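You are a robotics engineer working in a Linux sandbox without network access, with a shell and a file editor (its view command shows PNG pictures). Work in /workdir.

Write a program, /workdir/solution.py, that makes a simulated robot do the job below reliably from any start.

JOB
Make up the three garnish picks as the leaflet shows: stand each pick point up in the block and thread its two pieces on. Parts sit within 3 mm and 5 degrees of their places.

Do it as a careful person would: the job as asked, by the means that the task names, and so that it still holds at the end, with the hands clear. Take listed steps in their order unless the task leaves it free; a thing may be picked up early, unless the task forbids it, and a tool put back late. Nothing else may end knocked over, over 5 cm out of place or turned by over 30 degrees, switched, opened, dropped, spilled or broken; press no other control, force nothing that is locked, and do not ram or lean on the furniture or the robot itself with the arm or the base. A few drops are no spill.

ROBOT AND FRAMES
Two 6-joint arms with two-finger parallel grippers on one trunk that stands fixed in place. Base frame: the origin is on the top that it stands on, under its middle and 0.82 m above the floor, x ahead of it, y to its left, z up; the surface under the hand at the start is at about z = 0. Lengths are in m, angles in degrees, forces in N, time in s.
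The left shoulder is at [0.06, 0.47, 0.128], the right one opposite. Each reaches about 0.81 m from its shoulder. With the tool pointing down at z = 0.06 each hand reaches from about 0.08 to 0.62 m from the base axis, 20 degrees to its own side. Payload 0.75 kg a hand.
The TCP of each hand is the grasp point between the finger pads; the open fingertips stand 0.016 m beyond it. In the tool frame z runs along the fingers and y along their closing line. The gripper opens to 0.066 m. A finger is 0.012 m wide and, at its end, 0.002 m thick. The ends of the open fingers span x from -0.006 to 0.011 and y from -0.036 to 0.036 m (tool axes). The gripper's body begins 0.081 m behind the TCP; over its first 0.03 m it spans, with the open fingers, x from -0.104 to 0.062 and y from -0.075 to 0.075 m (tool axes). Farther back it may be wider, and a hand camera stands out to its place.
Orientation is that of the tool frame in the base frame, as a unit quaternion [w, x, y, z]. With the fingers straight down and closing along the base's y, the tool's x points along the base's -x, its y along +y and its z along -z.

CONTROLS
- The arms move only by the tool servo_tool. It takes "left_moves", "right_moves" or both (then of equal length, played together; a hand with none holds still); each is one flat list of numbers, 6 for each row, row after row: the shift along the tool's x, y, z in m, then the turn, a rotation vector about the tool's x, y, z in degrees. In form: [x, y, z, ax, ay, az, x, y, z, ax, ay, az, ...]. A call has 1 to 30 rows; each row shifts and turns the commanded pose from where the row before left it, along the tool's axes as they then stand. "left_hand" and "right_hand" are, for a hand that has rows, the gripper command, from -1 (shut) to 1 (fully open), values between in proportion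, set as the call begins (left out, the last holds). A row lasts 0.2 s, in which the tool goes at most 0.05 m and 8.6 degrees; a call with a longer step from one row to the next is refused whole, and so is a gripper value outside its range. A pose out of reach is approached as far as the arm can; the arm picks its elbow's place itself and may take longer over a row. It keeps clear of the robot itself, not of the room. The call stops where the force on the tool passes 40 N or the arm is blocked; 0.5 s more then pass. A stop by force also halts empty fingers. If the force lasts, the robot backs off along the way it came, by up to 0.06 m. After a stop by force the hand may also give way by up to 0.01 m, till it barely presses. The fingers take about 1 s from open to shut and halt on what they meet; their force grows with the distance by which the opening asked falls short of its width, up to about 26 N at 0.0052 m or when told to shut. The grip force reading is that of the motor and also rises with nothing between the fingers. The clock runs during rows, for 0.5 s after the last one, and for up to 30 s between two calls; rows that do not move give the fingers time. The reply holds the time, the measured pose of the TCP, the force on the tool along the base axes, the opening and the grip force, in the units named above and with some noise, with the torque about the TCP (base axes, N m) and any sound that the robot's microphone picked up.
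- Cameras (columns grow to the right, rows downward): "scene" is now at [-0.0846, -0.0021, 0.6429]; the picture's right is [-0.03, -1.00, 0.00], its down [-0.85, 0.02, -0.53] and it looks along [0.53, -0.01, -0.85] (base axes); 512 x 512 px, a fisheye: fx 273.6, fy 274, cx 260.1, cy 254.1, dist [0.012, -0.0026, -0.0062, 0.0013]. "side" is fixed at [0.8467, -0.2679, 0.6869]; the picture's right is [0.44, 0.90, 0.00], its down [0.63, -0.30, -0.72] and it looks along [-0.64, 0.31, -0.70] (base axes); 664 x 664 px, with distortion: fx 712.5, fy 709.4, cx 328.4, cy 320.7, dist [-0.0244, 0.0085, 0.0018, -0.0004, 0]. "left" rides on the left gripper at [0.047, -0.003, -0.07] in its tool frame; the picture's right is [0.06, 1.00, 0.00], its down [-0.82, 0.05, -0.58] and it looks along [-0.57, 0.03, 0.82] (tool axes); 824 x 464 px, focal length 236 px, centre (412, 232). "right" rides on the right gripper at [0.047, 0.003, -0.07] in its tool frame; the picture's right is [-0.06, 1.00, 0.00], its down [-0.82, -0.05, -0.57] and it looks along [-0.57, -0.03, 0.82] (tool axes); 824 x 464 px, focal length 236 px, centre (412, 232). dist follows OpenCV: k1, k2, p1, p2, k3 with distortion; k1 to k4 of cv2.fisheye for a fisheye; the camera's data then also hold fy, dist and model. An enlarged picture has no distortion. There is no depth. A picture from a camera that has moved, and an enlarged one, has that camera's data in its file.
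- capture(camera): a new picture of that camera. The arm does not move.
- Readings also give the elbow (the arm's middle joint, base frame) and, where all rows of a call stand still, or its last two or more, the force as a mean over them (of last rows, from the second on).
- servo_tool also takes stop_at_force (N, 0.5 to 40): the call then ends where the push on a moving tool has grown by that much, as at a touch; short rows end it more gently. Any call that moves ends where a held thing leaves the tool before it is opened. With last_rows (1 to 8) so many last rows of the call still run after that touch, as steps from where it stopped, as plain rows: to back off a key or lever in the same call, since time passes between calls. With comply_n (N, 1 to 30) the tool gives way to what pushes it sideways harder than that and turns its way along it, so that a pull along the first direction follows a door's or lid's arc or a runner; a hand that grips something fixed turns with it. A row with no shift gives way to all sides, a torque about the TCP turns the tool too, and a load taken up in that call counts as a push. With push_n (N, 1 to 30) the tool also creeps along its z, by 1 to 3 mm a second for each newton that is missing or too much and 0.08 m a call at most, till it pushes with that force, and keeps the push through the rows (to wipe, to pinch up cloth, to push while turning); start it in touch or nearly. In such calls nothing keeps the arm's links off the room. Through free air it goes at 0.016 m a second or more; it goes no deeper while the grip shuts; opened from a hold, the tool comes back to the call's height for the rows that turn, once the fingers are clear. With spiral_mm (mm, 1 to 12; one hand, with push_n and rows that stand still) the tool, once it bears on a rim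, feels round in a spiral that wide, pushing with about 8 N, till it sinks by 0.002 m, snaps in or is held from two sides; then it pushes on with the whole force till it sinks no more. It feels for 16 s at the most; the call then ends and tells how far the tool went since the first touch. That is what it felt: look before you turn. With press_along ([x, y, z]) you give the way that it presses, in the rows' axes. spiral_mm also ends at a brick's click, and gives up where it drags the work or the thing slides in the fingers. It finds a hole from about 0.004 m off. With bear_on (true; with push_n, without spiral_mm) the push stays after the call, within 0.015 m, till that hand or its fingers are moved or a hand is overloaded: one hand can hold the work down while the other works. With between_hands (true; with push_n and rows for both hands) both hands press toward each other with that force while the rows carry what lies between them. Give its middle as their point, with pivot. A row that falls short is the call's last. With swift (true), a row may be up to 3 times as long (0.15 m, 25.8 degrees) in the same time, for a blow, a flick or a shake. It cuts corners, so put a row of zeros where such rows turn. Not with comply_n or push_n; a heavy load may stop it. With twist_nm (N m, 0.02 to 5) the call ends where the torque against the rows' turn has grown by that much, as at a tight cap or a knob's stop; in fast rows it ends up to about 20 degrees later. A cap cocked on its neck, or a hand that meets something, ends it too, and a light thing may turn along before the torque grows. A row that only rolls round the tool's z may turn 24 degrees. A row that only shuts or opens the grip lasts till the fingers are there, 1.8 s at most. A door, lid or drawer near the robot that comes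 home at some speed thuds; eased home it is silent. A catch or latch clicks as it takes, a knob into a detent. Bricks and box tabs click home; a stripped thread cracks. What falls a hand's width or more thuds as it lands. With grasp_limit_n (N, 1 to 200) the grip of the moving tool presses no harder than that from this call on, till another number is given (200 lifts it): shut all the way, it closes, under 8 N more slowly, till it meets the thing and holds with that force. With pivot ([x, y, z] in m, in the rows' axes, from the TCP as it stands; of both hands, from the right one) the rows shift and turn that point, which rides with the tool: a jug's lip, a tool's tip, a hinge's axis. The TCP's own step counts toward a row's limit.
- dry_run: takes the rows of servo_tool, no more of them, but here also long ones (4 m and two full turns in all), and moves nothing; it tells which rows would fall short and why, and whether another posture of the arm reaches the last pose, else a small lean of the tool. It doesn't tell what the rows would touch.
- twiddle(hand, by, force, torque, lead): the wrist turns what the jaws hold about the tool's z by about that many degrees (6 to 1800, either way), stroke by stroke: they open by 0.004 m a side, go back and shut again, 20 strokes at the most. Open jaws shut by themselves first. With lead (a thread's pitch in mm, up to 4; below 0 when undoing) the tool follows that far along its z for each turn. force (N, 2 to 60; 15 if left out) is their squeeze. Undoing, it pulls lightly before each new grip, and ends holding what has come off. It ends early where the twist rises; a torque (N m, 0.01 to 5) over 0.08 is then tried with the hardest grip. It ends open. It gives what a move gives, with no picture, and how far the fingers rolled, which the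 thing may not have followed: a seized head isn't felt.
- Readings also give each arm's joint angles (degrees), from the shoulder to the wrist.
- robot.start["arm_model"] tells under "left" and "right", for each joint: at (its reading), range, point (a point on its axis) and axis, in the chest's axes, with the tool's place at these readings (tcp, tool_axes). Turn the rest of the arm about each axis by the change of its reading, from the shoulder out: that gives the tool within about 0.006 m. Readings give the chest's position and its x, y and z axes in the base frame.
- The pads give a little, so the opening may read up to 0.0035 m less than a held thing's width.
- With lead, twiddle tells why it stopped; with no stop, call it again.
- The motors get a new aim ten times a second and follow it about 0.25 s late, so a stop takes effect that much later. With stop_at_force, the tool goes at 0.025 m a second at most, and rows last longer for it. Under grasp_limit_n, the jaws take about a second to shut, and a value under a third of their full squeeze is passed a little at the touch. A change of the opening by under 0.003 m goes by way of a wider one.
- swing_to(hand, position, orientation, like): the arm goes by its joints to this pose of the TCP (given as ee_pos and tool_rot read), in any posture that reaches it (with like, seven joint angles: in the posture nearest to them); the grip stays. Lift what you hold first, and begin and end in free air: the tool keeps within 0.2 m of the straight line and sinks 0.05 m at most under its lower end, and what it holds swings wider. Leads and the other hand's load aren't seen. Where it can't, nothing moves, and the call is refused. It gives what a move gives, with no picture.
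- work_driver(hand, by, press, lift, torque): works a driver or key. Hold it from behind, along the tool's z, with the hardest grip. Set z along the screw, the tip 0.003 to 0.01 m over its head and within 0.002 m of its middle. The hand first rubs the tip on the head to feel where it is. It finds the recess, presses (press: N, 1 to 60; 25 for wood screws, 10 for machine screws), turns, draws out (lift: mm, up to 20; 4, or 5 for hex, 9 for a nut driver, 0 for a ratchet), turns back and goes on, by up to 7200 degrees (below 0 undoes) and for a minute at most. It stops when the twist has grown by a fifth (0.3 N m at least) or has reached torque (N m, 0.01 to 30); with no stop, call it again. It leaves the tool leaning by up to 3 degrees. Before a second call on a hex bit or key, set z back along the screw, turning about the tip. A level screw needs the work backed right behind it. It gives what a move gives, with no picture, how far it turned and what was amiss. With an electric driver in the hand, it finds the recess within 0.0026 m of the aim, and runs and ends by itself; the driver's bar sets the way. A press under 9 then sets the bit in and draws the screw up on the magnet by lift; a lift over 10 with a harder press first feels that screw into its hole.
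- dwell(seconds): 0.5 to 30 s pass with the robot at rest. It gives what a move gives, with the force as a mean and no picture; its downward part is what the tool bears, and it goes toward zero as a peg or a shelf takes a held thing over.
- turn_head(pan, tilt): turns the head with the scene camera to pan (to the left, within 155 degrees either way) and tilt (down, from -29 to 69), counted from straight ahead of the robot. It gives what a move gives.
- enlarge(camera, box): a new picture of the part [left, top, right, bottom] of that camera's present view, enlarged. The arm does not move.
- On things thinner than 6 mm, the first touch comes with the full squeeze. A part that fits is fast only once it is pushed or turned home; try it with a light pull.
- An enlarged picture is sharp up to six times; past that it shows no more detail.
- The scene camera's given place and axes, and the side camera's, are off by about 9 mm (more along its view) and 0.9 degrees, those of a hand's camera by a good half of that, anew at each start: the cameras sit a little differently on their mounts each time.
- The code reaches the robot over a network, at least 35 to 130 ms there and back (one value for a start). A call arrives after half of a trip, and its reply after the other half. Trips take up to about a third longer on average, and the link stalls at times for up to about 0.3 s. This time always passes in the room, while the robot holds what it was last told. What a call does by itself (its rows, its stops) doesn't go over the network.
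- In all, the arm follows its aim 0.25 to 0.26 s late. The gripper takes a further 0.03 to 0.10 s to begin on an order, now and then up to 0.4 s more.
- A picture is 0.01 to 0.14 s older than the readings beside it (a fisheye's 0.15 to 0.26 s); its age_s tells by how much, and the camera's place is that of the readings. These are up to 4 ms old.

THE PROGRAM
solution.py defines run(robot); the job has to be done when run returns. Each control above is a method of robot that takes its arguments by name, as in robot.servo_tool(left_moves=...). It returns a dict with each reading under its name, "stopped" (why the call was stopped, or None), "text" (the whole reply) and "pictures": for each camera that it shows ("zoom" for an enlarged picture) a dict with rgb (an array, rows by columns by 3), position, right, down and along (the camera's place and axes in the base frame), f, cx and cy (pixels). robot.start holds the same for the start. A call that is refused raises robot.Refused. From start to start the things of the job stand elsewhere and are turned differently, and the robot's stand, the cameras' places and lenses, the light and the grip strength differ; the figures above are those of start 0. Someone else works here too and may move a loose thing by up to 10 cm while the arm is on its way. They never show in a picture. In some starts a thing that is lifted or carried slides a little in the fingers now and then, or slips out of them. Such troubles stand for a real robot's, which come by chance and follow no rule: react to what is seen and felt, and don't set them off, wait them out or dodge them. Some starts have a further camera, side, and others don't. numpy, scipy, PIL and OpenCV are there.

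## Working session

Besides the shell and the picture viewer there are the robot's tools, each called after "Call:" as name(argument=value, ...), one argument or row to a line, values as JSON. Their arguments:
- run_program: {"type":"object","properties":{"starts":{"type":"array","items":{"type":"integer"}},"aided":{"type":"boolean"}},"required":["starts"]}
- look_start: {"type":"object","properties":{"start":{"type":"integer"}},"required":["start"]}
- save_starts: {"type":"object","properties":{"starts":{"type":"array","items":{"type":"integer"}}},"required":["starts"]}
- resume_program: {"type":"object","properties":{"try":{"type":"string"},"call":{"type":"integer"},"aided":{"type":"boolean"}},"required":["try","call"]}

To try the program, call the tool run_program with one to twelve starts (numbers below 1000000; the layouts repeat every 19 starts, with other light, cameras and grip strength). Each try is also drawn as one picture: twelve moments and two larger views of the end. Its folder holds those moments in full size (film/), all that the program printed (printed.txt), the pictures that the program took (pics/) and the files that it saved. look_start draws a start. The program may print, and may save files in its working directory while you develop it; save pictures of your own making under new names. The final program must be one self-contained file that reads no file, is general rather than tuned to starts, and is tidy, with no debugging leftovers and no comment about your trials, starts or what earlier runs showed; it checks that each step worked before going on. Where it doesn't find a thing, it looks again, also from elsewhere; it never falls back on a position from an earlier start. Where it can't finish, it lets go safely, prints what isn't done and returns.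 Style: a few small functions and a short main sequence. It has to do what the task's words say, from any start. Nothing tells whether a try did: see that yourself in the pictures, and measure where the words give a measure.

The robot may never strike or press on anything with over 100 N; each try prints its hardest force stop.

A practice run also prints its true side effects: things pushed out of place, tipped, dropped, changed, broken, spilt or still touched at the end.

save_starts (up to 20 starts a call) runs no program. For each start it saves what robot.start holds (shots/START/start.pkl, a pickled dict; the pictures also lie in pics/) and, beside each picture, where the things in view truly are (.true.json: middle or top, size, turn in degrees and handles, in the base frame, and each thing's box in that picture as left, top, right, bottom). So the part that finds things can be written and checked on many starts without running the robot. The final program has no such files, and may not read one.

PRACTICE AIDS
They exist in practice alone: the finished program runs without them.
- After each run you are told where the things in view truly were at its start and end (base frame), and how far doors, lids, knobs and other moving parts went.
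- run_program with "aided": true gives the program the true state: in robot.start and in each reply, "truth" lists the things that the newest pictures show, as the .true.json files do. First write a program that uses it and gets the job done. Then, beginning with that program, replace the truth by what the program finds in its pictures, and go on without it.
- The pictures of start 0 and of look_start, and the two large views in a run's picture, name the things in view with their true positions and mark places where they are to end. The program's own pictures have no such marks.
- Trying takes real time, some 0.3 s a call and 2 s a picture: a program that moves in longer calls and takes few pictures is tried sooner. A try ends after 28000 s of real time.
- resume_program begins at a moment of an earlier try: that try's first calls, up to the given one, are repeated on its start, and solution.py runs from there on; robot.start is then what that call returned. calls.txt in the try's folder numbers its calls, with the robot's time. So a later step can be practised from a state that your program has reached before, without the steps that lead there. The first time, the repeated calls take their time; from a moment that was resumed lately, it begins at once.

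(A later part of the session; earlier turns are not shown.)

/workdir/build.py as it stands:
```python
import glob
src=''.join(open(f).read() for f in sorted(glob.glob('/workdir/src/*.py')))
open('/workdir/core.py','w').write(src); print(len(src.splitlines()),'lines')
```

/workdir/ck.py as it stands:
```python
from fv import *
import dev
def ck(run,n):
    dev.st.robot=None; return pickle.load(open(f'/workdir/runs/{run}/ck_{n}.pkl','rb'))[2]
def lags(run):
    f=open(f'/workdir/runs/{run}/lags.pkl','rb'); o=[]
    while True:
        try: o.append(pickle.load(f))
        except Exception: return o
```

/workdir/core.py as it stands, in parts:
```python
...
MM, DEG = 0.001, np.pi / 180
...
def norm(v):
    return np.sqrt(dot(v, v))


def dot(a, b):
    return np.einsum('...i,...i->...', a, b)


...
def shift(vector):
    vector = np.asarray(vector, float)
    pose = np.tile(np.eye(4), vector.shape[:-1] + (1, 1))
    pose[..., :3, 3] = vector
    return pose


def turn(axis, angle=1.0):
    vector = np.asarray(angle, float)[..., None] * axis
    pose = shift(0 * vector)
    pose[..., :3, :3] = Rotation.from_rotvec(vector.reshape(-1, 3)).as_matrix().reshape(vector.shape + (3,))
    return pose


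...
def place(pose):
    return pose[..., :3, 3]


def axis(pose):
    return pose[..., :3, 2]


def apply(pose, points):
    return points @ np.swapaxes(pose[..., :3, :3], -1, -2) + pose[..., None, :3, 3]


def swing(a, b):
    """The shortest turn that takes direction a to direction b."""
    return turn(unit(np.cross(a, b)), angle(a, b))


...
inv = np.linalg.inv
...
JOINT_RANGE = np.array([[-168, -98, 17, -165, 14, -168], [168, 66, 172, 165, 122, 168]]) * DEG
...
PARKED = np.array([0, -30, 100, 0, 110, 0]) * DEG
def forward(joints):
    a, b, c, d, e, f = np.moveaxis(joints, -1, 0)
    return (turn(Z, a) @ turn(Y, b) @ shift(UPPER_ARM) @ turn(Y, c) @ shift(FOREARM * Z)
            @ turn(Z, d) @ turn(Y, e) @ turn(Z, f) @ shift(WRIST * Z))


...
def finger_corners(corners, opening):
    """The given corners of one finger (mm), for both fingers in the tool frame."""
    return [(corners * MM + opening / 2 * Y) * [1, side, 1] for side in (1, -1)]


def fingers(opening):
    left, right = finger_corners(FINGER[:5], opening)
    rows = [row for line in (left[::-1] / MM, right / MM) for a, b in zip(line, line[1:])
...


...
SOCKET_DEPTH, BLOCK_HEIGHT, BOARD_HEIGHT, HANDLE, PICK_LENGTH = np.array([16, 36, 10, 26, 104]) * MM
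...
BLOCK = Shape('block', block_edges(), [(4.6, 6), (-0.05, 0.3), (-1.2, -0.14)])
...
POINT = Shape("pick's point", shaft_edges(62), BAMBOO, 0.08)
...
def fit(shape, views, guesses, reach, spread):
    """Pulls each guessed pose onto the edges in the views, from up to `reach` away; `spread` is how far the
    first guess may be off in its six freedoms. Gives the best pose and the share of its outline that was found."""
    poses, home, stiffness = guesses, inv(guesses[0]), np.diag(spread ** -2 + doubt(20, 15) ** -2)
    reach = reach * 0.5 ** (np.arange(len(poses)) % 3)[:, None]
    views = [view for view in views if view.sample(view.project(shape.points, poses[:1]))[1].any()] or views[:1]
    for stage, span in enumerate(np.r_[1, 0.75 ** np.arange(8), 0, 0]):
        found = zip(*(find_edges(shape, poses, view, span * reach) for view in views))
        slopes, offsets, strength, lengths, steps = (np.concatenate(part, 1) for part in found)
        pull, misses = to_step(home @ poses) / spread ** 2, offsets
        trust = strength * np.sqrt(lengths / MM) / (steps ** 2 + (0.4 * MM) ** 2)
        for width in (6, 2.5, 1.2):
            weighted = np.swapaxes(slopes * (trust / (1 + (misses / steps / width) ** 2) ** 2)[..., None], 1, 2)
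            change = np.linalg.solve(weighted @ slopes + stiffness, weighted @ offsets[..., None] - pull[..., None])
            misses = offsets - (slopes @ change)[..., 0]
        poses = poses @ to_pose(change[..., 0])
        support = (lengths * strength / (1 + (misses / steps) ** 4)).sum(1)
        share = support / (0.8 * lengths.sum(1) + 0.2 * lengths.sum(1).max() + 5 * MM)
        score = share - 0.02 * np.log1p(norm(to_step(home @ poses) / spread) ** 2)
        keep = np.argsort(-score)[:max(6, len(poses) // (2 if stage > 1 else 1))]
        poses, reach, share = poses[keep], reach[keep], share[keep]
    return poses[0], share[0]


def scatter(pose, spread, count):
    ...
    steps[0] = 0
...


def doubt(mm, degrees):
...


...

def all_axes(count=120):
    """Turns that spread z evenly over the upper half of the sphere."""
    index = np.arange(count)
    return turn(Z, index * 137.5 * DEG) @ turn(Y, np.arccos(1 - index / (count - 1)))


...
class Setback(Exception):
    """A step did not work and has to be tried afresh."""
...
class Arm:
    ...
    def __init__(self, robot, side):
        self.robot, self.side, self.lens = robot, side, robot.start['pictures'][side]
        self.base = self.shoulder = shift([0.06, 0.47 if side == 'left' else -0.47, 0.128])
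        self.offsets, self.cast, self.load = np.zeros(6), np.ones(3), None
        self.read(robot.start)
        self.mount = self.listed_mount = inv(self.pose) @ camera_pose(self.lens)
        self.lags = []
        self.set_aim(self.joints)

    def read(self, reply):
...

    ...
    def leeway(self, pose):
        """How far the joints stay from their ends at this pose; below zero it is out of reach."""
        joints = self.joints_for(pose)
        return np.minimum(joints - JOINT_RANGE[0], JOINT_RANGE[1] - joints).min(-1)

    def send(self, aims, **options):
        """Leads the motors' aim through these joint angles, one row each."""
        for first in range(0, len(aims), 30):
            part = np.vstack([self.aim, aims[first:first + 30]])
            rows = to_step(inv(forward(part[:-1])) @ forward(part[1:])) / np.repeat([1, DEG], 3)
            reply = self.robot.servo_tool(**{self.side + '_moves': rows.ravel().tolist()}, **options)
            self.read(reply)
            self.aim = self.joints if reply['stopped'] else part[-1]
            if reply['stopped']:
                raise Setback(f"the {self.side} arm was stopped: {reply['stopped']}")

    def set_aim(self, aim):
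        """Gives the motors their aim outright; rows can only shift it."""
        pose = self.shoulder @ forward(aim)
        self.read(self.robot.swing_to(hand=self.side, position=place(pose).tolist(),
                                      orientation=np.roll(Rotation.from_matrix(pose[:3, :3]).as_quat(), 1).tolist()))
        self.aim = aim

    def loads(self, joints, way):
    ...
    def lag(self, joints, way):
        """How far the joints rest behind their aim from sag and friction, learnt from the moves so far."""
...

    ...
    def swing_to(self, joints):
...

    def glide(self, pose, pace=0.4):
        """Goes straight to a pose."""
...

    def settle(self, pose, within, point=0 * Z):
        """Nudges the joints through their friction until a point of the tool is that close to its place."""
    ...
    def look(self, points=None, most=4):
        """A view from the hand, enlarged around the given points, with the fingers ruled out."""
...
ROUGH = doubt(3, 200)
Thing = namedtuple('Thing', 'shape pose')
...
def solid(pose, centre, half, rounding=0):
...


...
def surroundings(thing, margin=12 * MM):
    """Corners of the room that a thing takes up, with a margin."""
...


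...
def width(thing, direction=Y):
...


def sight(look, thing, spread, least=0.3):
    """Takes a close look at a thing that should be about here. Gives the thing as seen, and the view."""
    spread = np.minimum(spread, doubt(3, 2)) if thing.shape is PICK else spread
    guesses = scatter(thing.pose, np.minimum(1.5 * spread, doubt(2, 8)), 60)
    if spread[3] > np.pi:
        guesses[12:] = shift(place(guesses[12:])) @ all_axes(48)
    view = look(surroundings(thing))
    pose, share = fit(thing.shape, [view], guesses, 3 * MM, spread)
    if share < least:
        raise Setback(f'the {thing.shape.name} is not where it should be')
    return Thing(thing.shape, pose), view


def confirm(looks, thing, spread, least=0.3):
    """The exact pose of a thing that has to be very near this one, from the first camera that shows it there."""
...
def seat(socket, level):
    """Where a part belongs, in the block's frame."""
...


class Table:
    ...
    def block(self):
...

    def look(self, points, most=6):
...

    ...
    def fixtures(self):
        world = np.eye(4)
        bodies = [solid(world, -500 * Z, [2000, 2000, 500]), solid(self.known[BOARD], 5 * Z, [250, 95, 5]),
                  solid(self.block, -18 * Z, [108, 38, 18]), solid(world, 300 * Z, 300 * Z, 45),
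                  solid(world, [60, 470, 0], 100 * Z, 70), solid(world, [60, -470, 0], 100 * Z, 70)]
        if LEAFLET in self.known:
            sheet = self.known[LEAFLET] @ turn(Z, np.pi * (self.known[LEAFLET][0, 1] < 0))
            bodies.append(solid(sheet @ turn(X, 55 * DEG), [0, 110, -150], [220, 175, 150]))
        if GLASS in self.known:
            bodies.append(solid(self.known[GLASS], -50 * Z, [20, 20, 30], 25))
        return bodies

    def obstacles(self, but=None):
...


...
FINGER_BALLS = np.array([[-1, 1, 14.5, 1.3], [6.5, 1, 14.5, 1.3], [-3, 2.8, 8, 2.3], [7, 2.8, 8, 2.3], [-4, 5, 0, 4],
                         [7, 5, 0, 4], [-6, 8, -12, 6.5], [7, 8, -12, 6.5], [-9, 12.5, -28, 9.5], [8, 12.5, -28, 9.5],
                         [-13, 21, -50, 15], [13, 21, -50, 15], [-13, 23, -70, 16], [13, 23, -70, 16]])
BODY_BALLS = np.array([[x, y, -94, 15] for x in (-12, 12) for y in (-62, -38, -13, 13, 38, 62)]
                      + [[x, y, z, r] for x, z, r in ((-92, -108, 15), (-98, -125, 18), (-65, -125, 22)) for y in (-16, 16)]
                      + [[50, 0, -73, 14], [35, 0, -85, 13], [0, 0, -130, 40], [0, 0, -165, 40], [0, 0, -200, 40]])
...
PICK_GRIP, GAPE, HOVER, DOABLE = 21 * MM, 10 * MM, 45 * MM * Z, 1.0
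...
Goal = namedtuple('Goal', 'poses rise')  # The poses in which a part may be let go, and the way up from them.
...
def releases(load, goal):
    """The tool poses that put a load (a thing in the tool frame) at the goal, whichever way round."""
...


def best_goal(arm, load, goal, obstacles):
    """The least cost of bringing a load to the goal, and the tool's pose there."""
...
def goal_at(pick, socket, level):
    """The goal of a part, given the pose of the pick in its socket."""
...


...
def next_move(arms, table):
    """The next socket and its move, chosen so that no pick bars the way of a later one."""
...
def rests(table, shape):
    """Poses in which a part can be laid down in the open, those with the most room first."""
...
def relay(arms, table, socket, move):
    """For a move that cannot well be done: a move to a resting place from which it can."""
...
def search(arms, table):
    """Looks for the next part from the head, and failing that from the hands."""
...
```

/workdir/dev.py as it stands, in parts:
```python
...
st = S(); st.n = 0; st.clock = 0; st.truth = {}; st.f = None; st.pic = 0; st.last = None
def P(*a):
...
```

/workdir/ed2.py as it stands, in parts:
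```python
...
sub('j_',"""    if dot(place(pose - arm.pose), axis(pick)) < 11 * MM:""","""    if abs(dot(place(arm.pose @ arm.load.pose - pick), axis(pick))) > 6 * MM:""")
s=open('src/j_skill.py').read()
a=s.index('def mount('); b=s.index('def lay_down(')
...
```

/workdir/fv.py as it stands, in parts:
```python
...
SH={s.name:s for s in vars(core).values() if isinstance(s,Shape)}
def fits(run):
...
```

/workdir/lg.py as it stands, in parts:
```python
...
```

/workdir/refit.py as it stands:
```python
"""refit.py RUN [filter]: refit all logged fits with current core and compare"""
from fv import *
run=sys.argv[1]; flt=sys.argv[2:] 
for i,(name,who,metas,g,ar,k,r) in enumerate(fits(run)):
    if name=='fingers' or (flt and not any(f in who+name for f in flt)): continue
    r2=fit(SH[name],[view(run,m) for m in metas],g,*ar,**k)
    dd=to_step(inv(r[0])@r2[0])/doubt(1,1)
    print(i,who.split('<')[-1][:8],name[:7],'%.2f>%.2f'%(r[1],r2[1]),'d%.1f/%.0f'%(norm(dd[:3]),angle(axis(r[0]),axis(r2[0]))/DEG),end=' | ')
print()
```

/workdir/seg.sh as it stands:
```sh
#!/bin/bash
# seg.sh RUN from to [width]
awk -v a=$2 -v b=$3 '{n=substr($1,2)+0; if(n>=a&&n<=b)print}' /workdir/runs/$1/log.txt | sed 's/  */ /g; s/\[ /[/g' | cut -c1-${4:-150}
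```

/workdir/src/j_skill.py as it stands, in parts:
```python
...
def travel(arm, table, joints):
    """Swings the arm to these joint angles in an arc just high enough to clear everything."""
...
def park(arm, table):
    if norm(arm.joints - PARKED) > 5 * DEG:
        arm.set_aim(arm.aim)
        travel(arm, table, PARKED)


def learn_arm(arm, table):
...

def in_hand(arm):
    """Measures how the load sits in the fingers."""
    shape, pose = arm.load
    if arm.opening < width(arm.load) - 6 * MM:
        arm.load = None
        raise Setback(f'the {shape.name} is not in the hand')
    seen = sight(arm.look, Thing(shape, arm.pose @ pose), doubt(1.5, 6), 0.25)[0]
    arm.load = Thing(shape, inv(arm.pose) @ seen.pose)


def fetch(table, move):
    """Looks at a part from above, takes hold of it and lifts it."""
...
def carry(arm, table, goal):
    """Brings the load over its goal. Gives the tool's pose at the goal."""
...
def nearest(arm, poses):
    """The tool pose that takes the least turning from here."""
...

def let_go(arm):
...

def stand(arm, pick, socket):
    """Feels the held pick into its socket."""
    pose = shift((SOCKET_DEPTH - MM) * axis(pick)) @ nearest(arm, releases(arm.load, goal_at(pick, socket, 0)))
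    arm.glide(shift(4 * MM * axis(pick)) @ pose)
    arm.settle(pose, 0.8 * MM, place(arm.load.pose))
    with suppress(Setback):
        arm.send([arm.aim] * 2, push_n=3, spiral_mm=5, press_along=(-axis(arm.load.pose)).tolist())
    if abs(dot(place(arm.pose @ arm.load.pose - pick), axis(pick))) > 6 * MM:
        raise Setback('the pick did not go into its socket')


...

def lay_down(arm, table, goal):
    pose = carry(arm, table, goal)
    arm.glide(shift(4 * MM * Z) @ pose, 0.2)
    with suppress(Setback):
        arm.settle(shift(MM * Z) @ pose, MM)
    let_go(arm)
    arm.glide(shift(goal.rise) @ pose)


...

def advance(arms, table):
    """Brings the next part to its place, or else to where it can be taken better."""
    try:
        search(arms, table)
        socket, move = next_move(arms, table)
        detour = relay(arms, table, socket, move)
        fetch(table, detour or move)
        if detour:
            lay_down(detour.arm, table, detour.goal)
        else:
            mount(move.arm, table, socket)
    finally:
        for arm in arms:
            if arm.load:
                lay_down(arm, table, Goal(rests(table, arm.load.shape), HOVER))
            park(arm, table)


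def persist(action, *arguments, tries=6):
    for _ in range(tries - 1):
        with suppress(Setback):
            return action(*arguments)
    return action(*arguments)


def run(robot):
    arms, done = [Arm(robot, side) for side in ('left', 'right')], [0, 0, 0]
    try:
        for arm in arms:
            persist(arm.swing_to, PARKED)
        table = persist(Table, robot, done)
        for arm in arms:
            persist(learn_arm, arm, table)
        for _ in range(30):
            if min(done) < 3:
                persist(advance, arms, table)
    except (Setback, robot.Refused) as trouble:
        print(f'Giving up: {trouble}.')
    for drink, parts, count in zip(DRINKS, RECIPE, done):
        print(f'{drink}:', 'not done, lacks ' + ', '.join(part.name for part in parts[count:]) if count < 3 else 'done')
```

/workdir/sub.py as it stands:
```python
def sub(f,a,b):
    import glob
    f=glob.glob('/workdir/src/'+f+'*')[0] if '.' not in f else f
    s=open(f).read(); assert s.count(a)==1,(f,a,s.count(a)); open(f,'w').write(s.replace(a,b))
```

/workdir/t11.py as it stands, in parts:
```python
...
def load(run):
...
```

Call:
run_program(
  starts=[0,3],
  aided=true,
)

```text
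start 0: the program ran to its end; ended at 121 s after 1002 calls; force stops 0; side effects: none; picture: runs/021_start0/film.png
truly, at the start (base frame, m): pick block middle [0.31, 0.02, 0.028], turned -90.0 degrees; bamboo pick middle [0.287, 0.166, 0.016], turned -90.0 degrees; green olive middle [0.181, 0.0, 0.013], turned -146.0 degrees; black olive middle [0.167, -0.18, 0.012], turned 93.0 degrees; bamboo pick middle [0.287, 0.208, 0.016], turned -90.0 degrees; pitted cherry middle [0.316, -0.279, 0.01], turned 8.0 degrees; pitted cherry middle [0.153, 0.059, 0.01], turned 21.0 degrees; bamboo pick middle [0.287, 0.25, 0.016], turned -90.0 degrees; pearl onion middle [0.218, -0.187, 0.02], turned 152.0 degrees; green olive middle [0.165, 0.155, 0.009], turned -41.0 degrees; teal garnish board middle [0.29, 0.02, 0.005], turned -90.0 degrees; garnish leaflet middle [0.65, -0.08, 0.133], turned -97.0 degrees; top tool unit drawer middle [0.18, -0.022, -0.128], slid to 0.0 (shut 0.0, open 0.475)
truly, at the end (base frame, m): pick block middle [0.31, 0.02, 0.028], turned -90.0 degrees; bamboo pick middle [0.287, 0.166, 0.016], turned -90.0 degrees; green olive middle [0.181, 0.0, 0.013], turned -146.0 degrees; black olive middle [0.167, -0.18, 0.012], turned 93.0 degrees; bamboo pick middle [0.287, 0.208, 0.016], turned -90.0 degrees; pitted cherry middle [0.316, -0.279, 0.01], turned 8.0 degrees; pitted cherry middle [0.153, 0.059, 0.01], turned 21.0 degrees; bamboo pick middle [0.287, 0.25, 0.016], turned -90.0 degrees; pearl onion middle [0.218, -0.187, 0.02], turned 152.0 degrees; green olive middle [0.165, 0.155, 0.009], turned -41.0 degrees; tumbler middle [0.245, -0.49, 0.046], turned -90.0 degrees; shot glass middle [0.235, 0.63, 0.03],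 turned -90.0 degrees; coaster middle [0.26, -0.61, 0.003], turned -90.0 degrees; shot glass middle [0.235, 0.71, 0.03], turned -90.0 degrees; coaster middle [0.25, -0.74, 0.003], turned -70.0 degrees; soda button middle [0.065, -0.74, 0.041], slid to -0.0 (shut 0.0, open 0.004)
truly, parts that move: top tool unit drawer slides from 0 (shut) to 475 (open) mm: 0 at the start, 0 to 0 on the way, 0 at the end; soda button slides from 0 (shut) to 4 (open) mm: -0 at the start, -0 to -0 on the way, -0 at the end
998

start 3: the program ran to its end; ended at 88 s after 1101 calls; force stops 0; side effects: none; picture: runs/021_start3/film.png
truly, at the start (base frame, m): pick block middle [0.259, 0.041, 0.027], turned -7.0 degrees; bamboo pick middle [0.287, 0.166, 0.016], turned -90.0 degrees; green olive middle [0.208, -0.059, 0.023], turned -162.0 degrees; black olive middle [0.14, -0.144, 0.012], turned -169.0 degrees; bamboo pick middle [0.287, 0.208, 0.016], turned -90.0 degrees; pitted cherry middle [0.31, -0.09, 0.02], turned -167.0 degrees; pitted cherry middle [0.177, -0.117, 0.01], turned -94.0 degrees; bamboo pick middle [0.287, 0.25, 0.016], turned -90.0 degrees; pearl onion middle [0.151, -0.1, 0.01], turned 1.0 degrees; green olive middle [0.165, -0.218, 0.013], turned -108.0 degrees; teal garnish board middle [0.29, 0.02, 0.005], turned -90.0 degrees; garnish leaflet middle [0.572, -0.046, 0.133], turned -73.0 degrees; tumbler middle [0.245, -0.49, 0.046], turned -90.0 degrees; top tool unit drawer middle [0.18, -0.022, -0.128], slid to 0.0 (shut 0.0, open 0.475)
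truly, at the end (base frame, m): pick block middle [0.259, 0.041, 0.027], turned -7.0 degrees; bamboo pick middle [0.287, 0.166, 0.016], turned -90.0 degrees; green olive middle [0.208, -0.059, 0.023], turned -162.0 degrees; black olive middle [0.14, -0.144, 0.012], turned -169.0 degrees; bamboo pick middle [0.287, 0.208, 0.016], turned -90.0 degrees; pitted cherry middle [0.31, -0.09, 0.02], turned -167.0 degrees; pitted cherry middle [0.177, -0.117, 0.01], turned -94.0 degrees; bamboo pick middle [0.287, 0.25, 0.016], turned -90.0 degrees; pearl onion middle [0.151, -0.1, 0.01], turned 1.0 degrees; green olive middle [0.165, -0.218, 0.013], turned -108.0 degrees; tumbler middle [0.245, -0.49, 0.046], turned -90.0 degrees; shot glass middle [0.235, 0.63, 0.03], turned -90.0 degrees; coaster middle [0.26, -0.61, 0.003], turned -90.0 degrees; shot glass middle [0.235, 0.71, 0.03], turned -90.0 degrees; coaster middle [0.25, -0.74, 0.003], turned -70.0 degrees; soda button middle [0.065, -0.74, 0.041], slid to -0.0 (shut 0.0, open 0.004)
truly, parts that move: top tool unit drawer slides from 0 (shut) to 475 (open) mm: 0 at the start, 0 to 0 on the way, 0 at the end; soda button slides from 0 (shut) to 4 (open) mm: -0 at the start, -0 to -0 on the way, -0 at the end
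1097
```

```bash
cd /workdir && python - <<'E'
import pickle,glob,re,collections
D=sum((pickle.load(open(f,'rb')) for f in glob.glob('runs/021*/dry.pkl')),[])
c=collections.Counter(re.sub(r'[-\d.]+','#',d[2]['text'])[:330] for d in D)
for k,v in c.most_common(8): print(v,repr(k))
print(D[0][2].keys())
E
```

```text
1730 'every row is in reach'
35 "right hand would fall short: row # (row #: the arm would meet the robot's body; short by # m and # degrees; no clear posture reaches the last pose from here; it does with the tool turned by [#, #, #] degrees about the base axes)"
25 "left hand would fall short: row # (row #: the arm would meet the robot's body; short by # m and # degrees; no clear posture reaches the last pose from here; it does with the tool turned by [#, #, #] degrees about the base axes)"
19 "right hand would fall short: row #, # (row #: the arm would meet the robot's body; short by # m and # degrees; no clear posture reaches the last pose from here; it does with the tool turned by [#, #, #] degrees about the base axes)"
16 "right hand would fall short: row #, #, # (row #: the arm would meet the robot's body; short by # m and # degrees; no clear posture reaches the last pose from here)"
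16 "right hand would fall short: row #, #, # (row #: the arm would meet the robot's body; short by # m and # degrees; no clear posture reaches the last pose from here; it does with the tool turned by [#, #, #] degrees about the base axes)"
15 "right hand would fall short: row #, #, #, #, # (row #: the arm would meet the robot's body; short by # m and # degrees; no clear posture reaches the last pose from here)"
14 "left hand would fall short: row #, #, # (row #: the arm would meet the robot's body; short by # m and # degrees; no clear posture reaches the last pose from here)"
dict_keys(['stopped', 'text', 'every row is in reach', 'truth'])
```

```bash
cd /workdir && cat > dry.py <<'E'
from fv import *
import re
D=sum((pickle.load(open(f,'rb')) for f in glob.glob('runs/021*/dry.pkl')),[])
Q=[];S=[];B=[]
for side,path,r in D:
    t=r['text']
    if t.startswith('every'): bad=False
    elif "robot's body" in t and re.search(r'14 \(',t): bad=True
    else: continue
    Q.append(path[-1]);S.append(.47 if side=='left' else -.47);B.append(bad)
Q,S,B=map(np.array,(Q,S,B)); print(len(B),B.sum())
T=forward(Q); sides=[np.c_[s,FINGER_BALLS[:,3]*MM] for s in finger_corners(FINGER_BALLS[:,:3],.066)]
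balls=np.vstack([BODY_BALLS*MM]+sides); C=apply(T,balls[:,:3]); R=balls[:,3]
def seg(C,a,b):
    t=np.clip(dot(C-a[:,None],(b-a)[:,None])/dot(b-a,b-a)[:,None],0,1); return norm(C-a[:,None]-t[...,None]*(b-a)[:,None])
o=np.zeros((len(Q),3)); el=place(turn(Z,Q[:,0])@turn(Y,Q[:,1])@shift(.3*Z)); tr=np.c_[o[:,0]-.06,-S,o[:,0]-.128]
F=dict(base=(seg(C,o-.128*Z,o-.028*Z)-R).min(1),sh=(norm(C)-R).min(1),up=(seg(C,o,el)-R).min(1),trunk=(seg(C,tr,tr+.6*Z)-R).min(1))
near=F['trunk']>.2
for k,m in (('base',near),('sh',near),('up',near),('trunk',F['up']>.2)):
    print(k,[ '%d:%d/%d'%(lo,(B&m&(F[k]*1e3>=lo)&(F[k]*1e3<lo+10)).sum(),(m&(F[k]*1e3>=lo)&(F[k]*1e3<lo+10)).sum()) for lo in range(10,160,10)])
q=np.array([[66.66,-18.23,150.,-16.26,64.21,141.45],[65.6,-21.37,147.01,-14.66,70.73,142.35]])*DEG; c=apply(forward(q),balls[:,:3]); o=o[:2]
print((seg(c,o-.128*Z,o-.028*Z)-R).min(1),(norm(c)-R).min(1))
E
python dry.py
```

```text
2032 302
base ['10:5/5', '20:12/12', '30:13/13', '40:22/22', '50:36/38', '60:40/50', '70:26/48', '80:27/71', '90:33/86', '100:7/64', '110:5/82', '120:0/81', '130:0/64', '140:0/73', '150:0/59']
sh ['10:7/7', '20:20/20', '30:18/19', '40:30/36', '50:23/32', '60:33/61', '70:23/75', '80:21/57', '90:19/79', '100:17/89', '110:7/81', '120:2/64', '130:1/72', '140:0/63', '150:0/63']
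up ['10:5/5', '20:21/21', '30:20/21', '40:30/36', '50:23/33', '60:29/62', '70:23/75', '80:21/58', '90:19/79', '100:17/87', '110:7/79', '120:2/67', '130:1/69', '140:0/65', '150:0/65']
trunk ['10:7/29', '20:8/33', '30:4/40', '40:4/30', '50:4/41', '60:0/46', '70:0/45', '80:0/33', '90:0/38', '100:0/36', '110:0/37', '120:0/27', '130:0/34', '140:0/26', '150:0/20']
[0.09 0.09] [0.09 0.09]
```

```bash
cd /workdir && cat >> dry.py <<'E'
o=np.zeros((len(Q),3)); dd=seg(C,o-.128*Z,o-.0*Z)-R
idx=np.where(B&near&(dd.min(1)>.075))[0]
for i in idx[np.argsort(-dd.min(1)[idx])][:26]:
    j=dd[i].argmin(); print(int(dd[i].min()*1e3),(balls[j]*1e3).astype(int),((C[i,j]+.128*Z)*1e3).astype(int),(Q[i]/DEG).astype(int))
m=near&(dd.min(1)>.06)
print([ '%d:%d/%d'%(lo,(B&m&(Q[:,2]/DEG>=lo)&(Q[:,2]/DEG<lo+5)).sum(),(m&(Q[:,2]/DEG>=lo)&(Q[:,2]/DEG<lo+5)).sum()) for lo in range(120,175,5)])
E
python dry.py | tail -27
```

```text
114 [ 13  54 -50  15] [112 -63  74] [-33  -8 146 -13  60 -24]
112 [  6 -34  14   1] [86 73 51] [ 53   4 135   2  87   1]
111 [  7 -38   0   4] [ -10 -114   53] [-115    0  140   20   79   18]
110 [-1 34 14  1] [   0 -111   63] [-110    0  137   19   87 -162]
109 [ 12 -62 -94  15] [ -11 -124  112] [-109  -12  151   24   48   61]
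105 [  6 -34  14   1] [ 63 -85  38] [-55  -9 144   9  73  13]
104 [-13  56 -70  16] [88 80 81] [  18    1  149   38   65 -154]
102 [-12 -62 -94  15] [-50 105 137] [132  -9 148 -36  71 144]
101 [ 50   0 -73  14] [ 11 113 145] [ 67 -22 147   6  68  19]
101 [-12  62 -94  15] [78 85 85] [ 71  -7 156 -51  50 -41]
100 [-12 -62 -94  15] [108 -40  80] [-57  -9 162  68  45  39]
99 [  7 -38   0   4] [ 63 -81  23] [-75   7 143  22  72  14]
98 [ 6 34 14  1] [92 38 11] [ 41   7 141 -17  73 -12]
98 [ 13  54 -50  15] [ 90 -68  85] [-28 -12 148 -19  61 -35]
98 [-12 -62 -94  15] [ 91 -66 101] [-64 -18 159  45  42  67]
97 [ 12  62 -94  15] [103 -45  90] [ -53    2  154   58   74 -158]
97 [ 50   0 -73  14] [ 50  99 132] [ 47 -15 148   7  69  14]
97 [ 6 34 14  1] [ 73 -66  48] [-55  -8 143  -2  79  -3]
96 [ 12 -62 -94  15] [ 99 -50 108] [ -9 -14 154 -40  55 130]
96 [ 50   0 -73  14] [ 64 -90 109] [-72 -20 153   5  56  24]
96 [ 12  62 -94  15] [ 70 -86 110] [-62 -19 154  14  42 -86]
96 [ 12  62 -94  15] [110 -17  76] [ -39    2  156   60   65 -157]
95 [ 13  54 -50  15] [  33 -103  144] [-81 -25 143  -9  79 -24]
95 [ 6 34 14  1] [-26  92  66] [117 -10 141 -13  83 -16]
95 [ 12 -62 -94  15] [109  -7  89] [ 30   2 156 -61  72 158]
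94 [ 6 34 14  1] [ 94 -14  54] [ -9   0 138  -8  85  -7]
['120:0/78', '125:0/89', '130:0/124', '135:4/137', '140:16/171', '145:24/122', '150:41/111', '155:24/59', '160:8/25', '165:2/7', '170:0/0']
```

```bash
cd /workdir && python - <<'E'
from ck import *
arms,t=ck('019_start1',355); a=arms[1]
g=goal_at(t.block@seat(1,0),1,2); ob=t.obstacles()
for ax,p in (([-.17,0,-.98],PAD),([-.2,0,-.98],np.array([3.55,.29,8.75])*MM)):
  for sp in (0,5,10):
    L=Thing(CHERRY,shift(p)@swing(Z,np.array(ax))@turn(Z,sp*DEG)); P=releases(L,g); P=P[P[:,2,2]<-.3]
    way=shift(np.linspace(0,1,5)[:,None,None]**2*g.rise)@P
    print(sp,(a.leeway(way).min(0)/DEG).round().astype(int),best_goal(a,L,g,ob)[0])
F=fits('019_start1'); print(axis(F[118][-1][0]))
E
```

```text
0 [-6 -6 -6 -6 -6 -6 -6 -6 -6 -6 -6 -6 -6 -6 -6 -6 -6 -6 -6 -6 -6 -6 -6 -6] 50.11100853819849
5 [-6 -6 -6 -6 -6 -6 -6 -6 -6 -6 -6 -6 -8 -6 -6 -6 -6 -6 -6 -6 -6 -6 -6 -6] 50.11106394408609
10 [ -6  -6  -6  -6  -6  -6  -6  -6  -6  -6  -6  -6 -13  -6  -6  -6  -6  -6  -6  -6  -6  -6  -6  -6] 50.11106512580097
0 [-6 -6 -6 -6 -6 -6 -6 -6 -6 -6 -6 -6 -6 -6 -6 -6 -6 -6 -6 -6 -6 -6 -6 -6] 50.108732341919634
5 [-6 -6 -6 -6 -6 -6 -6 -6 -6 -6 -6 -6 -8 -6 -6 -6 -6 -6 -6 -6 -6 -6 -6 -6] 50.108768764264354
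10 [ -6  -6  -6  -6  -6  -6  -6  -6  -6  -6  -6  -6 -13  -6  -6  -6  -6  -6  -6  -6  -6  -6  -6  -6] 50.1087695424524
[ 0.   -0.12  0.99]
```

```bash
cd /workdir && cat > ed4.py <<'E'
from sub import sub
sub('e_',"share = support / (0.8 * lengths.sum(1) + 0.2 * lengths.sum(1).max() + 5 * MM)",
"share = support / np.maximum(0.8 * lengths.sum(1) + 0.2 * lengths.sum(1).max(), 0.25 * norm(shape.tangents).sum())")
sub('g_',"return np.minimum(joints - JOINT_RANGE[0], JOINT_RANGE[1] - joints).min(-1)","return (np.minimum(joints - JOINT_RANGE[0], JOINT_RANGE[1] - joints) / [1, 1, 1.6, 1, 1, 1]).min(-1)")
sub('g_',"""            self.aim = self.joints if reply['stopped'] else part[-1]
            if reply['stopped']:
""","""            self.aim = self.joints + self.lag(self.joints, 0) if reply['stopped'] or 'push_n' in options else part[-1]
            if reply['stopped']:
                self.load = None if 'left the tool' in reply['stopped'] else self.load
""")
sub('g_',"""        self.read(self.robot.swing_to(hand=self.side, position=place(pose).tolist(),
                                      orientation=np.roll(Rotation.from_matrix(pose[:3, :3]).as_quat(), 1).tolist()))
        self.aim = aim
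""","""        with suppress(self.robot.Refused):
            self.read(self.robot.swing_to(hand=self.side, position=place(pose).tolist(),
                                          orientation=np.roll(Rotation.from_matrix(pose[:3, :3]).as_quat(), 1).tolist()))
            self.aim = aim
""")
sub('g_',"        self.lags = []\n","        self.aim, self.lags = self.joints, []\n")
sub('h_',"""    guesses = scatter(thing.pose, np.minimum(1.5 * spread, doubt(2, 8)), 60)
    if spread[3] > np.pi:
        guesses[12:] = shift(place(guesses[12:])) @ all_axes(48)
    view = look(surroundings(thing))
    pose, share = fit(thing.shape, [view], guesses, 3 * MM, spread)
""","""    view = look(surroundings(thing))
    pose, share = fit(thing.shape, [view], scatter(thing.pose, np.minimum(1.5 * spread, doubt(2, 8)), 60), 3 * MM, spread)
    if spread[3] > np.pi:
        pose, share = fit(thing.shape, [view], shift(place(pose)) @ all_axes(240), 3 * MM, spread)
""")
sub('e_',"def all_axes(count=120):","def all_axes(count):")
sub('h_',"""solid(world, 300 * Z, 300 * Z, 45),
                  solid(world, [60, 470, 0], 100 * Z, 70), solid(world, [60, -470, 0], 100 * Z, 70)]""","""solid(world, 300 * Z, 300 * Z, 55),
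                  solid(world, [60, 470, 0], 125 * Z, 110), solid(world, [60, -470, 0], 125 * Z, 110)]""")
sub('j_',"""        arm.set_aim(arm.aim)
        travel(arm, table, PARKED)
""","""        travel(arm, table, PARKED)
        arm.set_aim(PARKED + arm.lag(PARKED, 0))
""")
sub('j_',"""    shape, pose = arm.load
    if arm.opening < width(arm.load) - 6 * MM:
        arm.load = None
        raise Setback(f'the {shape.name} is not in the hand')
""","""    if not arm.load or arm.opening < width(arm.load) - 6 * MM:
        arm.load = None
        raise Setback(f'the {arm.side} hand is empty')
    shape, pose = arm.load
""")
s=open('src/j_skill.py').read()
a=s.index('def stand('); b=s.index('def lay_down(')
s=s[:a]+'''def stand(arm, table, socket):
    """Feels the held pick into its socket."""
    pick = table.block @ seat(socket, 0)
    pose = shift((SOCKET_DEPTH - MM) * axis(pick)) @ nearest(arm, releases(arm.load, goal_at(pick, socket, 0)))
    arm.glide(shift(12 * MM * axis(pick)) @ pose)
    confirm([table.look, arm.look], Thing(BLOCK, table.block), doubt(0.4, 0.15), 0.2)
    arm.glide(shift(2 * MM * axis(pick)) @ pose, 0.2)
    arm.settle(pose, 0.8 * MM, place(arm.load.pose))
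    with suppress(Setback):
        arm.send([arm.aim] * 2, push_n=3, spiral_mm=5, press_along=(-axis(arm.load.pose)).tolist())
    if norm(place(inv(pick) @ held(arm).pose) * [0.7, 0.7, 1]) > 8 * MM:
        raise Setback('the pick did not go into its socket')


def thread(arm, table, socket):
    """Lines the held piece up with the pick's point and slides it down."""
    pick = confirm([arm.look, table.look], Thing(POINT, table.block @ seat(socket, 0)), doubt(0.3, 1), 0.2)
    goal, piece = goal_at(pick, socket, table.done[socket]), arm.load.shape

    def over_point(gap):
        return nearest(arm, releases(arm.load, Goal(pick @ shift((PICK_LENGTH + piece.half + gap) * Z), 0 * Z)))
    arm.glide(over_point(7 * MM))
    arm.settle(over_point(3 * MM), MM, place(arm.load.pose))
    arm.glide(over_point(-12 * MM), 0.1)
    in_hand(arm)
    if norm(place(inv(pick) @ held(arm).pose - inv(pick) @ over_point(-12 * MM) @ arm.load.pose) * [1, 1, 0.7]) > 5 * MM:
        raise Setback(f'the {piece.name} did not go onto the point')
    arm.glide(shift(place(goal.poses - held(arm).pose)) @ arm.pose, 0.15)


def mount(arm, table, socket):
    """Puts the load in its place at a socket and checks that it stays there."""
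    level = table.done[socket]
    part = Thing(held(arm).shape, table.block @ seat(socket, level))
    carry(arm, table, goal_at(table.block @ seat(socket, 0), socket, level))
    in_hand(arm)
    above = arm.pose
    try:
        (thread if level else stand)(arm, table, socket)
        let_go(arm)
        close_up = arm.look(surroundings(part))
    finally:
        arm.glide(above, 0.3)
    park(arm, table)
    confirm([lambda points: close_up, table.look], part if level else Thing(POINT, part.pose), doubt(1, 2))
    table.done[socket] += 1


'''+s[b:]
a=s.index('def advance('); b=s.index('def persist(')
s=s[:a]+'''def stand_by(arms, table):
    """Lays down whatever is held and takes both arms out of the way."""
    for arm in arms:
        if arm.load:
            lay_down(arm, table, Goal(rests(table, arm.load.shape), HOVER))
        park(arm, table)


def advance(arms, table):
    """Brings the next part to its place, or else to where it can be taken better."""
    stand_by(arms, table)
    search(arms, table)
    socket, move = next_move(arms, table)
    detour = relay(arms, table, socket, move)
    fetch(table, detour or move)
    if detour:
        lay_down(detour.arm, table, detour.goal)
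    else:
        persist(mount, move.arm, table, socket, tries=3)


'''+s[b:]
open('src/j_skill.py','w').write(s)
sub('j_',"""def in_hand(arm):
    \"\"\"Measures how the load sits in the fingers.\"\"\"
    if not arm.load or arm.opening < width(arm.load) - 6 * MM:
        arm.load = None
        raise Setback(f'the {arm.side} hand is empty')
    shape, pose = arm.load
    seen = sight(arm.look, Thing(shape, arm.pose @ pose), doubt(1.5, 6), 0.25)[0]
    arm.load = Thing(shape, inv(arm.pose) @ seen.pose)
""","""def held(arm):
    \"\"\"The load as a thing in the room, provided that the fingers still feel it.\"\"\"
    if not arm.load or arm.opening < 0.4 * width(arm.load):
        arm.load = None
        raise Setback(f'the {arm.side} hand is empty')
    return Thing(arm.load.shape, arm.pose @ arm.load.pose)


def in_hand(arm):
    \"\"\"Measures how the load sits in the fingers.\"\"\"
    shape, pose = sight(arm.look, held(arm), doubt(1.5, 6), 0.25)[0]
    arm.load = Thing(shape, inv(arm.pose) @ pose)
""")
sub('j_',"""        for _ in range(30):
            if min(done) < 3:
                persist(advance, arms, table)
""","""        try:
            for _ in range(30):
                if min(done) < 3:
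                    persist(advance, arms, table)
        finally:
            persist(stand_by, arms, table)
""")
E
python ed4.py; python build.py; sed -i "s/dev.after(core,'stand',.*/dev.after(core,'stand',lambda r,a,t,k: P('STOOD',place(inv(t.block@seat(k,0))@a.pose@a.load.pose)*1e3))/" hdr.py
(python offl.py 0 1 2 3 4 5 6 7 8 9 > o1.txt & python offl.py 10 11 12 13 14 15 16 17 18 > o2.txt; wait); cat o1.txt o2.txt | cut -c1-220
python - <<'E'
from fv import *
F=fits('019_start6')
for i in (11,12,76,80,84,88):
    n,w,m,g,ar,k,r=F[i]; t0=time.time(); t,v=sight(lambda p:view('019_start6',m[0]),Thing(SH[n],g[0]),ROUGH); print(i,axis(r[0]),axis(t.pose),'%.2fs'%(time.time()-t0))
E
```

```text
1082 lines
0 0l0.25/-20 1l0.11/-40 2l0.11/-40 0l0.04/20 2r0.08/10 1r0.08/10 0r0.05/30 1r0.09/10 2l0.46/-20 9s
1 0l0.10/-30 1l0.11/-30 2l0.07/-40 0l0.00/30 1l0.06/0 2l0.06/0 2l0.00/20 0l0.00/20 1r0.39/40 9s
2 1l0.27/-20 0l0.11/-40 2l0.11/-40 0l0.00/20 1l0.08/10 2r0.08/10 2l0.01/20 0l0.03/30 1l0.11/20 9s
3 1l0.11/-40 0l0.14/-30 2l0.19/-20 0l0.00/20 1r0.08/10 2l0.09/10 0l0.01/20 2r0.04/20 1r0.26/-30 9s
4 0l0.18/-40 1l0.28/-50 2r0.42/-30 1r0.07/10 2r0.25/20 0r0.42/-20 0r0.05/20 1r0.07/10 2r0.43/-30 8s
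5 0l0.07/-40 1l0.07/-40 2l0.07/-40 0r0.00/30 2r0.14/20 1r0.16/-10 0r0.00/20 2l0.01/10 1r0.16/20 10s
6 0l0.10/-40 1l0.12/-40 2l0.17/-30 0l0.00/20 1r0.06/-30 2r0.14/20 2l0.00/20 1l0.29/-20 0r0.40/-40 9s
7 0l0.25/-20 1l0.11/-40 2l0.11/-40 0l0.00/20 1r0.05/20 2r0.08/10 0r0.01/30 2r0.05/20 1r0.09/10 9s
8 0l0.18/-50 1l0.18/-40 2l0.22/-40 0r0.02/20 1r0.11/10 2r0.11/0 2r0.03/20 0r0.03/20 1r0.16/10 9s
    onion [ 0.18 -0.4   0.01] grasp [ 17.54  -0.49 143.17   9.46  66.44  11.5 ] [(0, 0.1), (1, 0.32)] goal 0.49 [ 23.85  -4.59 129.93  37.8   47.75  90.59] []
9 1l0.13/-40 0r0.25/-20 2r0.26/-30 0r0.04/20 1r0.08/10 2r0.92/-30 0l0.02/30 2r0.11/0 1r0.38/30 9s
10 0l0.24/-20 1l0.11/-40 2l0.11/-40 0l0.01/20 1l0.11/10 2r0.12/0 2r0.01/20 0r0.04/30 1r0.13/20 9s
11 1l0.11/-40 2l0.28/-20 0l0.11/-40 2r0.08/10 1l0.09/10 0r0.13/40 0r0.06/30 1r0.11/20 2r0.51/-20 9s
    pick [0.26 0.16 0.02] grasp [-45.88  24.38  97.56 -14.33  73.27 -37.89] [] goal 50.19 [-66.7   66.97  36.26 -72.47  28.84  81.03] [(1, 0.09)]
    pick [0.27 0.2  0.02] grasp [-36.39  32.1   92.6  -21.29  90.   -27.67] [] goal 50.22 [-63.02  73.74  11.23 -30.9   54.29  41.9 ] []
12 1l50.21/-20 0l0.51/-30 2l50.24/-40 0r0.01/20 2r0.08/10 1r0.10/20 2r0.02/20 0r0.03/20 1r0.15/30 10s
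13 0l0.27/-20 1l0.11/-40 2l0.11/-40 1l0.07/0 0r0.08/40 2r0.09/10 2r0.03/20 0r0.06/30 1l0.10/20 9s
14 0l0.17/-30 1l0.11/-40 2l0.11/-40 0r0.03/20 1r0.09/10 2r0.09/10 0r0.04/20 2r0.05/20 1r0.58/-20 9s
15 0l0.26/-20 1l0.11/-40 2l0.11/-40 0l0.00/20 1r0.08/10 2r0.09/10 0l0.02/20 1l0.09/10 2r0.42/-40 9s
16 0l0.12/-40 1l0.11/-40 2l0.31/-30 0r0.01/20 1r0.08/10 2r0.10/0 0r0.05/20 2r0.08/20 1r0.17/20 9s
    cherry [ 0.43 -0.19  0.01] grasp [  39.15   20.23  107.4    -8.77   33.24 -159.32] [(0, 0.08)] goal 0.17 [ 83.01  42.14  75.25 -74.93  75.   114.16] []
17 0l0.25/-20 1l0.11/-40 2l0.11/-40 0l0.01/20 2r0.08/10 1l0.09/10 0l0.02/20 2l0.40/-40 1r0.74/-20 8s
18 0l0.14/-30 1l0.14/-30 2l0.14/-30 0l0.00/20 1r0.08/10 2r0.10/10 0r0.04/20 1r0.08/10 2r0.44/-20 8s
11 [-0.91  0.17  0.39] [ 0.64 -0.31  0.7 ] 0.36s
12 [ 0.28 -0.    0.96] [1. 0. 0.] 0.37s
76 [ 1.   -0.01  0.  ] [ 1.   -0.01  0.  ] 0.37s
80 [-0.18  0.33  0.93] [ 0.65 -0.3   0.69] 0.36s
84 [ 0.65 -0.3   0.7 ] [ 0.65 -0.3   0.7 ] 0.36s
88 [ 0.65 -0.31  0.7 ] [ 0.65 -0.31  0.7 ] 0.36s
```

```bash
cd /workdir && python - <<'E'
from sub import sub
sub('j_',"""    if norm(place(inv(pick) @ held(arm).pose - inv(pick) @ over_point(-12 * MM) @ arm.load.pose) * [1, 1, 0.7]) > 5 * MM:""",
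"""    if norm(place(inv(over_point(-12)) @ held(arm).pose) * [1, 1, 0.7]) > 5 * MM:""")
sub('j_',"""    def over_point(gap):
        return nearest(arm, releases(arm.load, Goal(pick @ shift((PICK_LENGTH + piece.half + gap) * Z), 0 * Z)))
    arm.glide(over_point(7 * MM))
    arm.settle(over_point(3 * MM), MM, place(arm.load.pose))
    arm.glide(over_point(-12 * MM), 0.1)
""","""    def over_point(mm):
        return pick @ shift((PICK_LENGTH + piece.half + mm * MM) * Z)
    arm.glide(holding_at(arm, over_point(7)))
    arm.settle(holding_at(arm, over_point(3)), MM, place(arm.load.pose))
    arm.glide(holding_at(arm, over_point(-12)), 0.1)
""")
sub('j_',"""    pose = shift((SOCKET_DEPTH - MM) * axis(pick)) @ nearest(arm, releases(arm.load, goal_at(pick, socket, 0)))
""","""    pose = holding_at(arm, pick @ shift((SOCKET_DEPTH + 3 * MM) * Z))
""")
sub('j_',"""def let_go(arm):""","""def holding_at(arm, pose):
    return nearest(arm, releases(arm.load, pose))


def let_go(arm):""")
sub('i_',"""def releases(load, goal):
    \"\"\"The tool poses that put a load (a thing in the tool frame) at the goal, whichever way round.\"\"\"""","""def releases(load, poses):
    \"\"\"The tool poses that put a load (a thing in the tool frame) in these poses, whichever way round.\"\"\"""")
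sub('i_',"return (goal.poses.reshape(-1, 1, 4, 4)","return (poses.reshape(-1, 1, 4, 4)")
sub('i_',"poses = releases(load, goal)\n","poses = releases(load, goal.poses)\n")
E
python build.py; (cat hdr.py; echo "def run(robot): full(dev.Robot(robot))") > solution.py
```

```text
1086 lines
```

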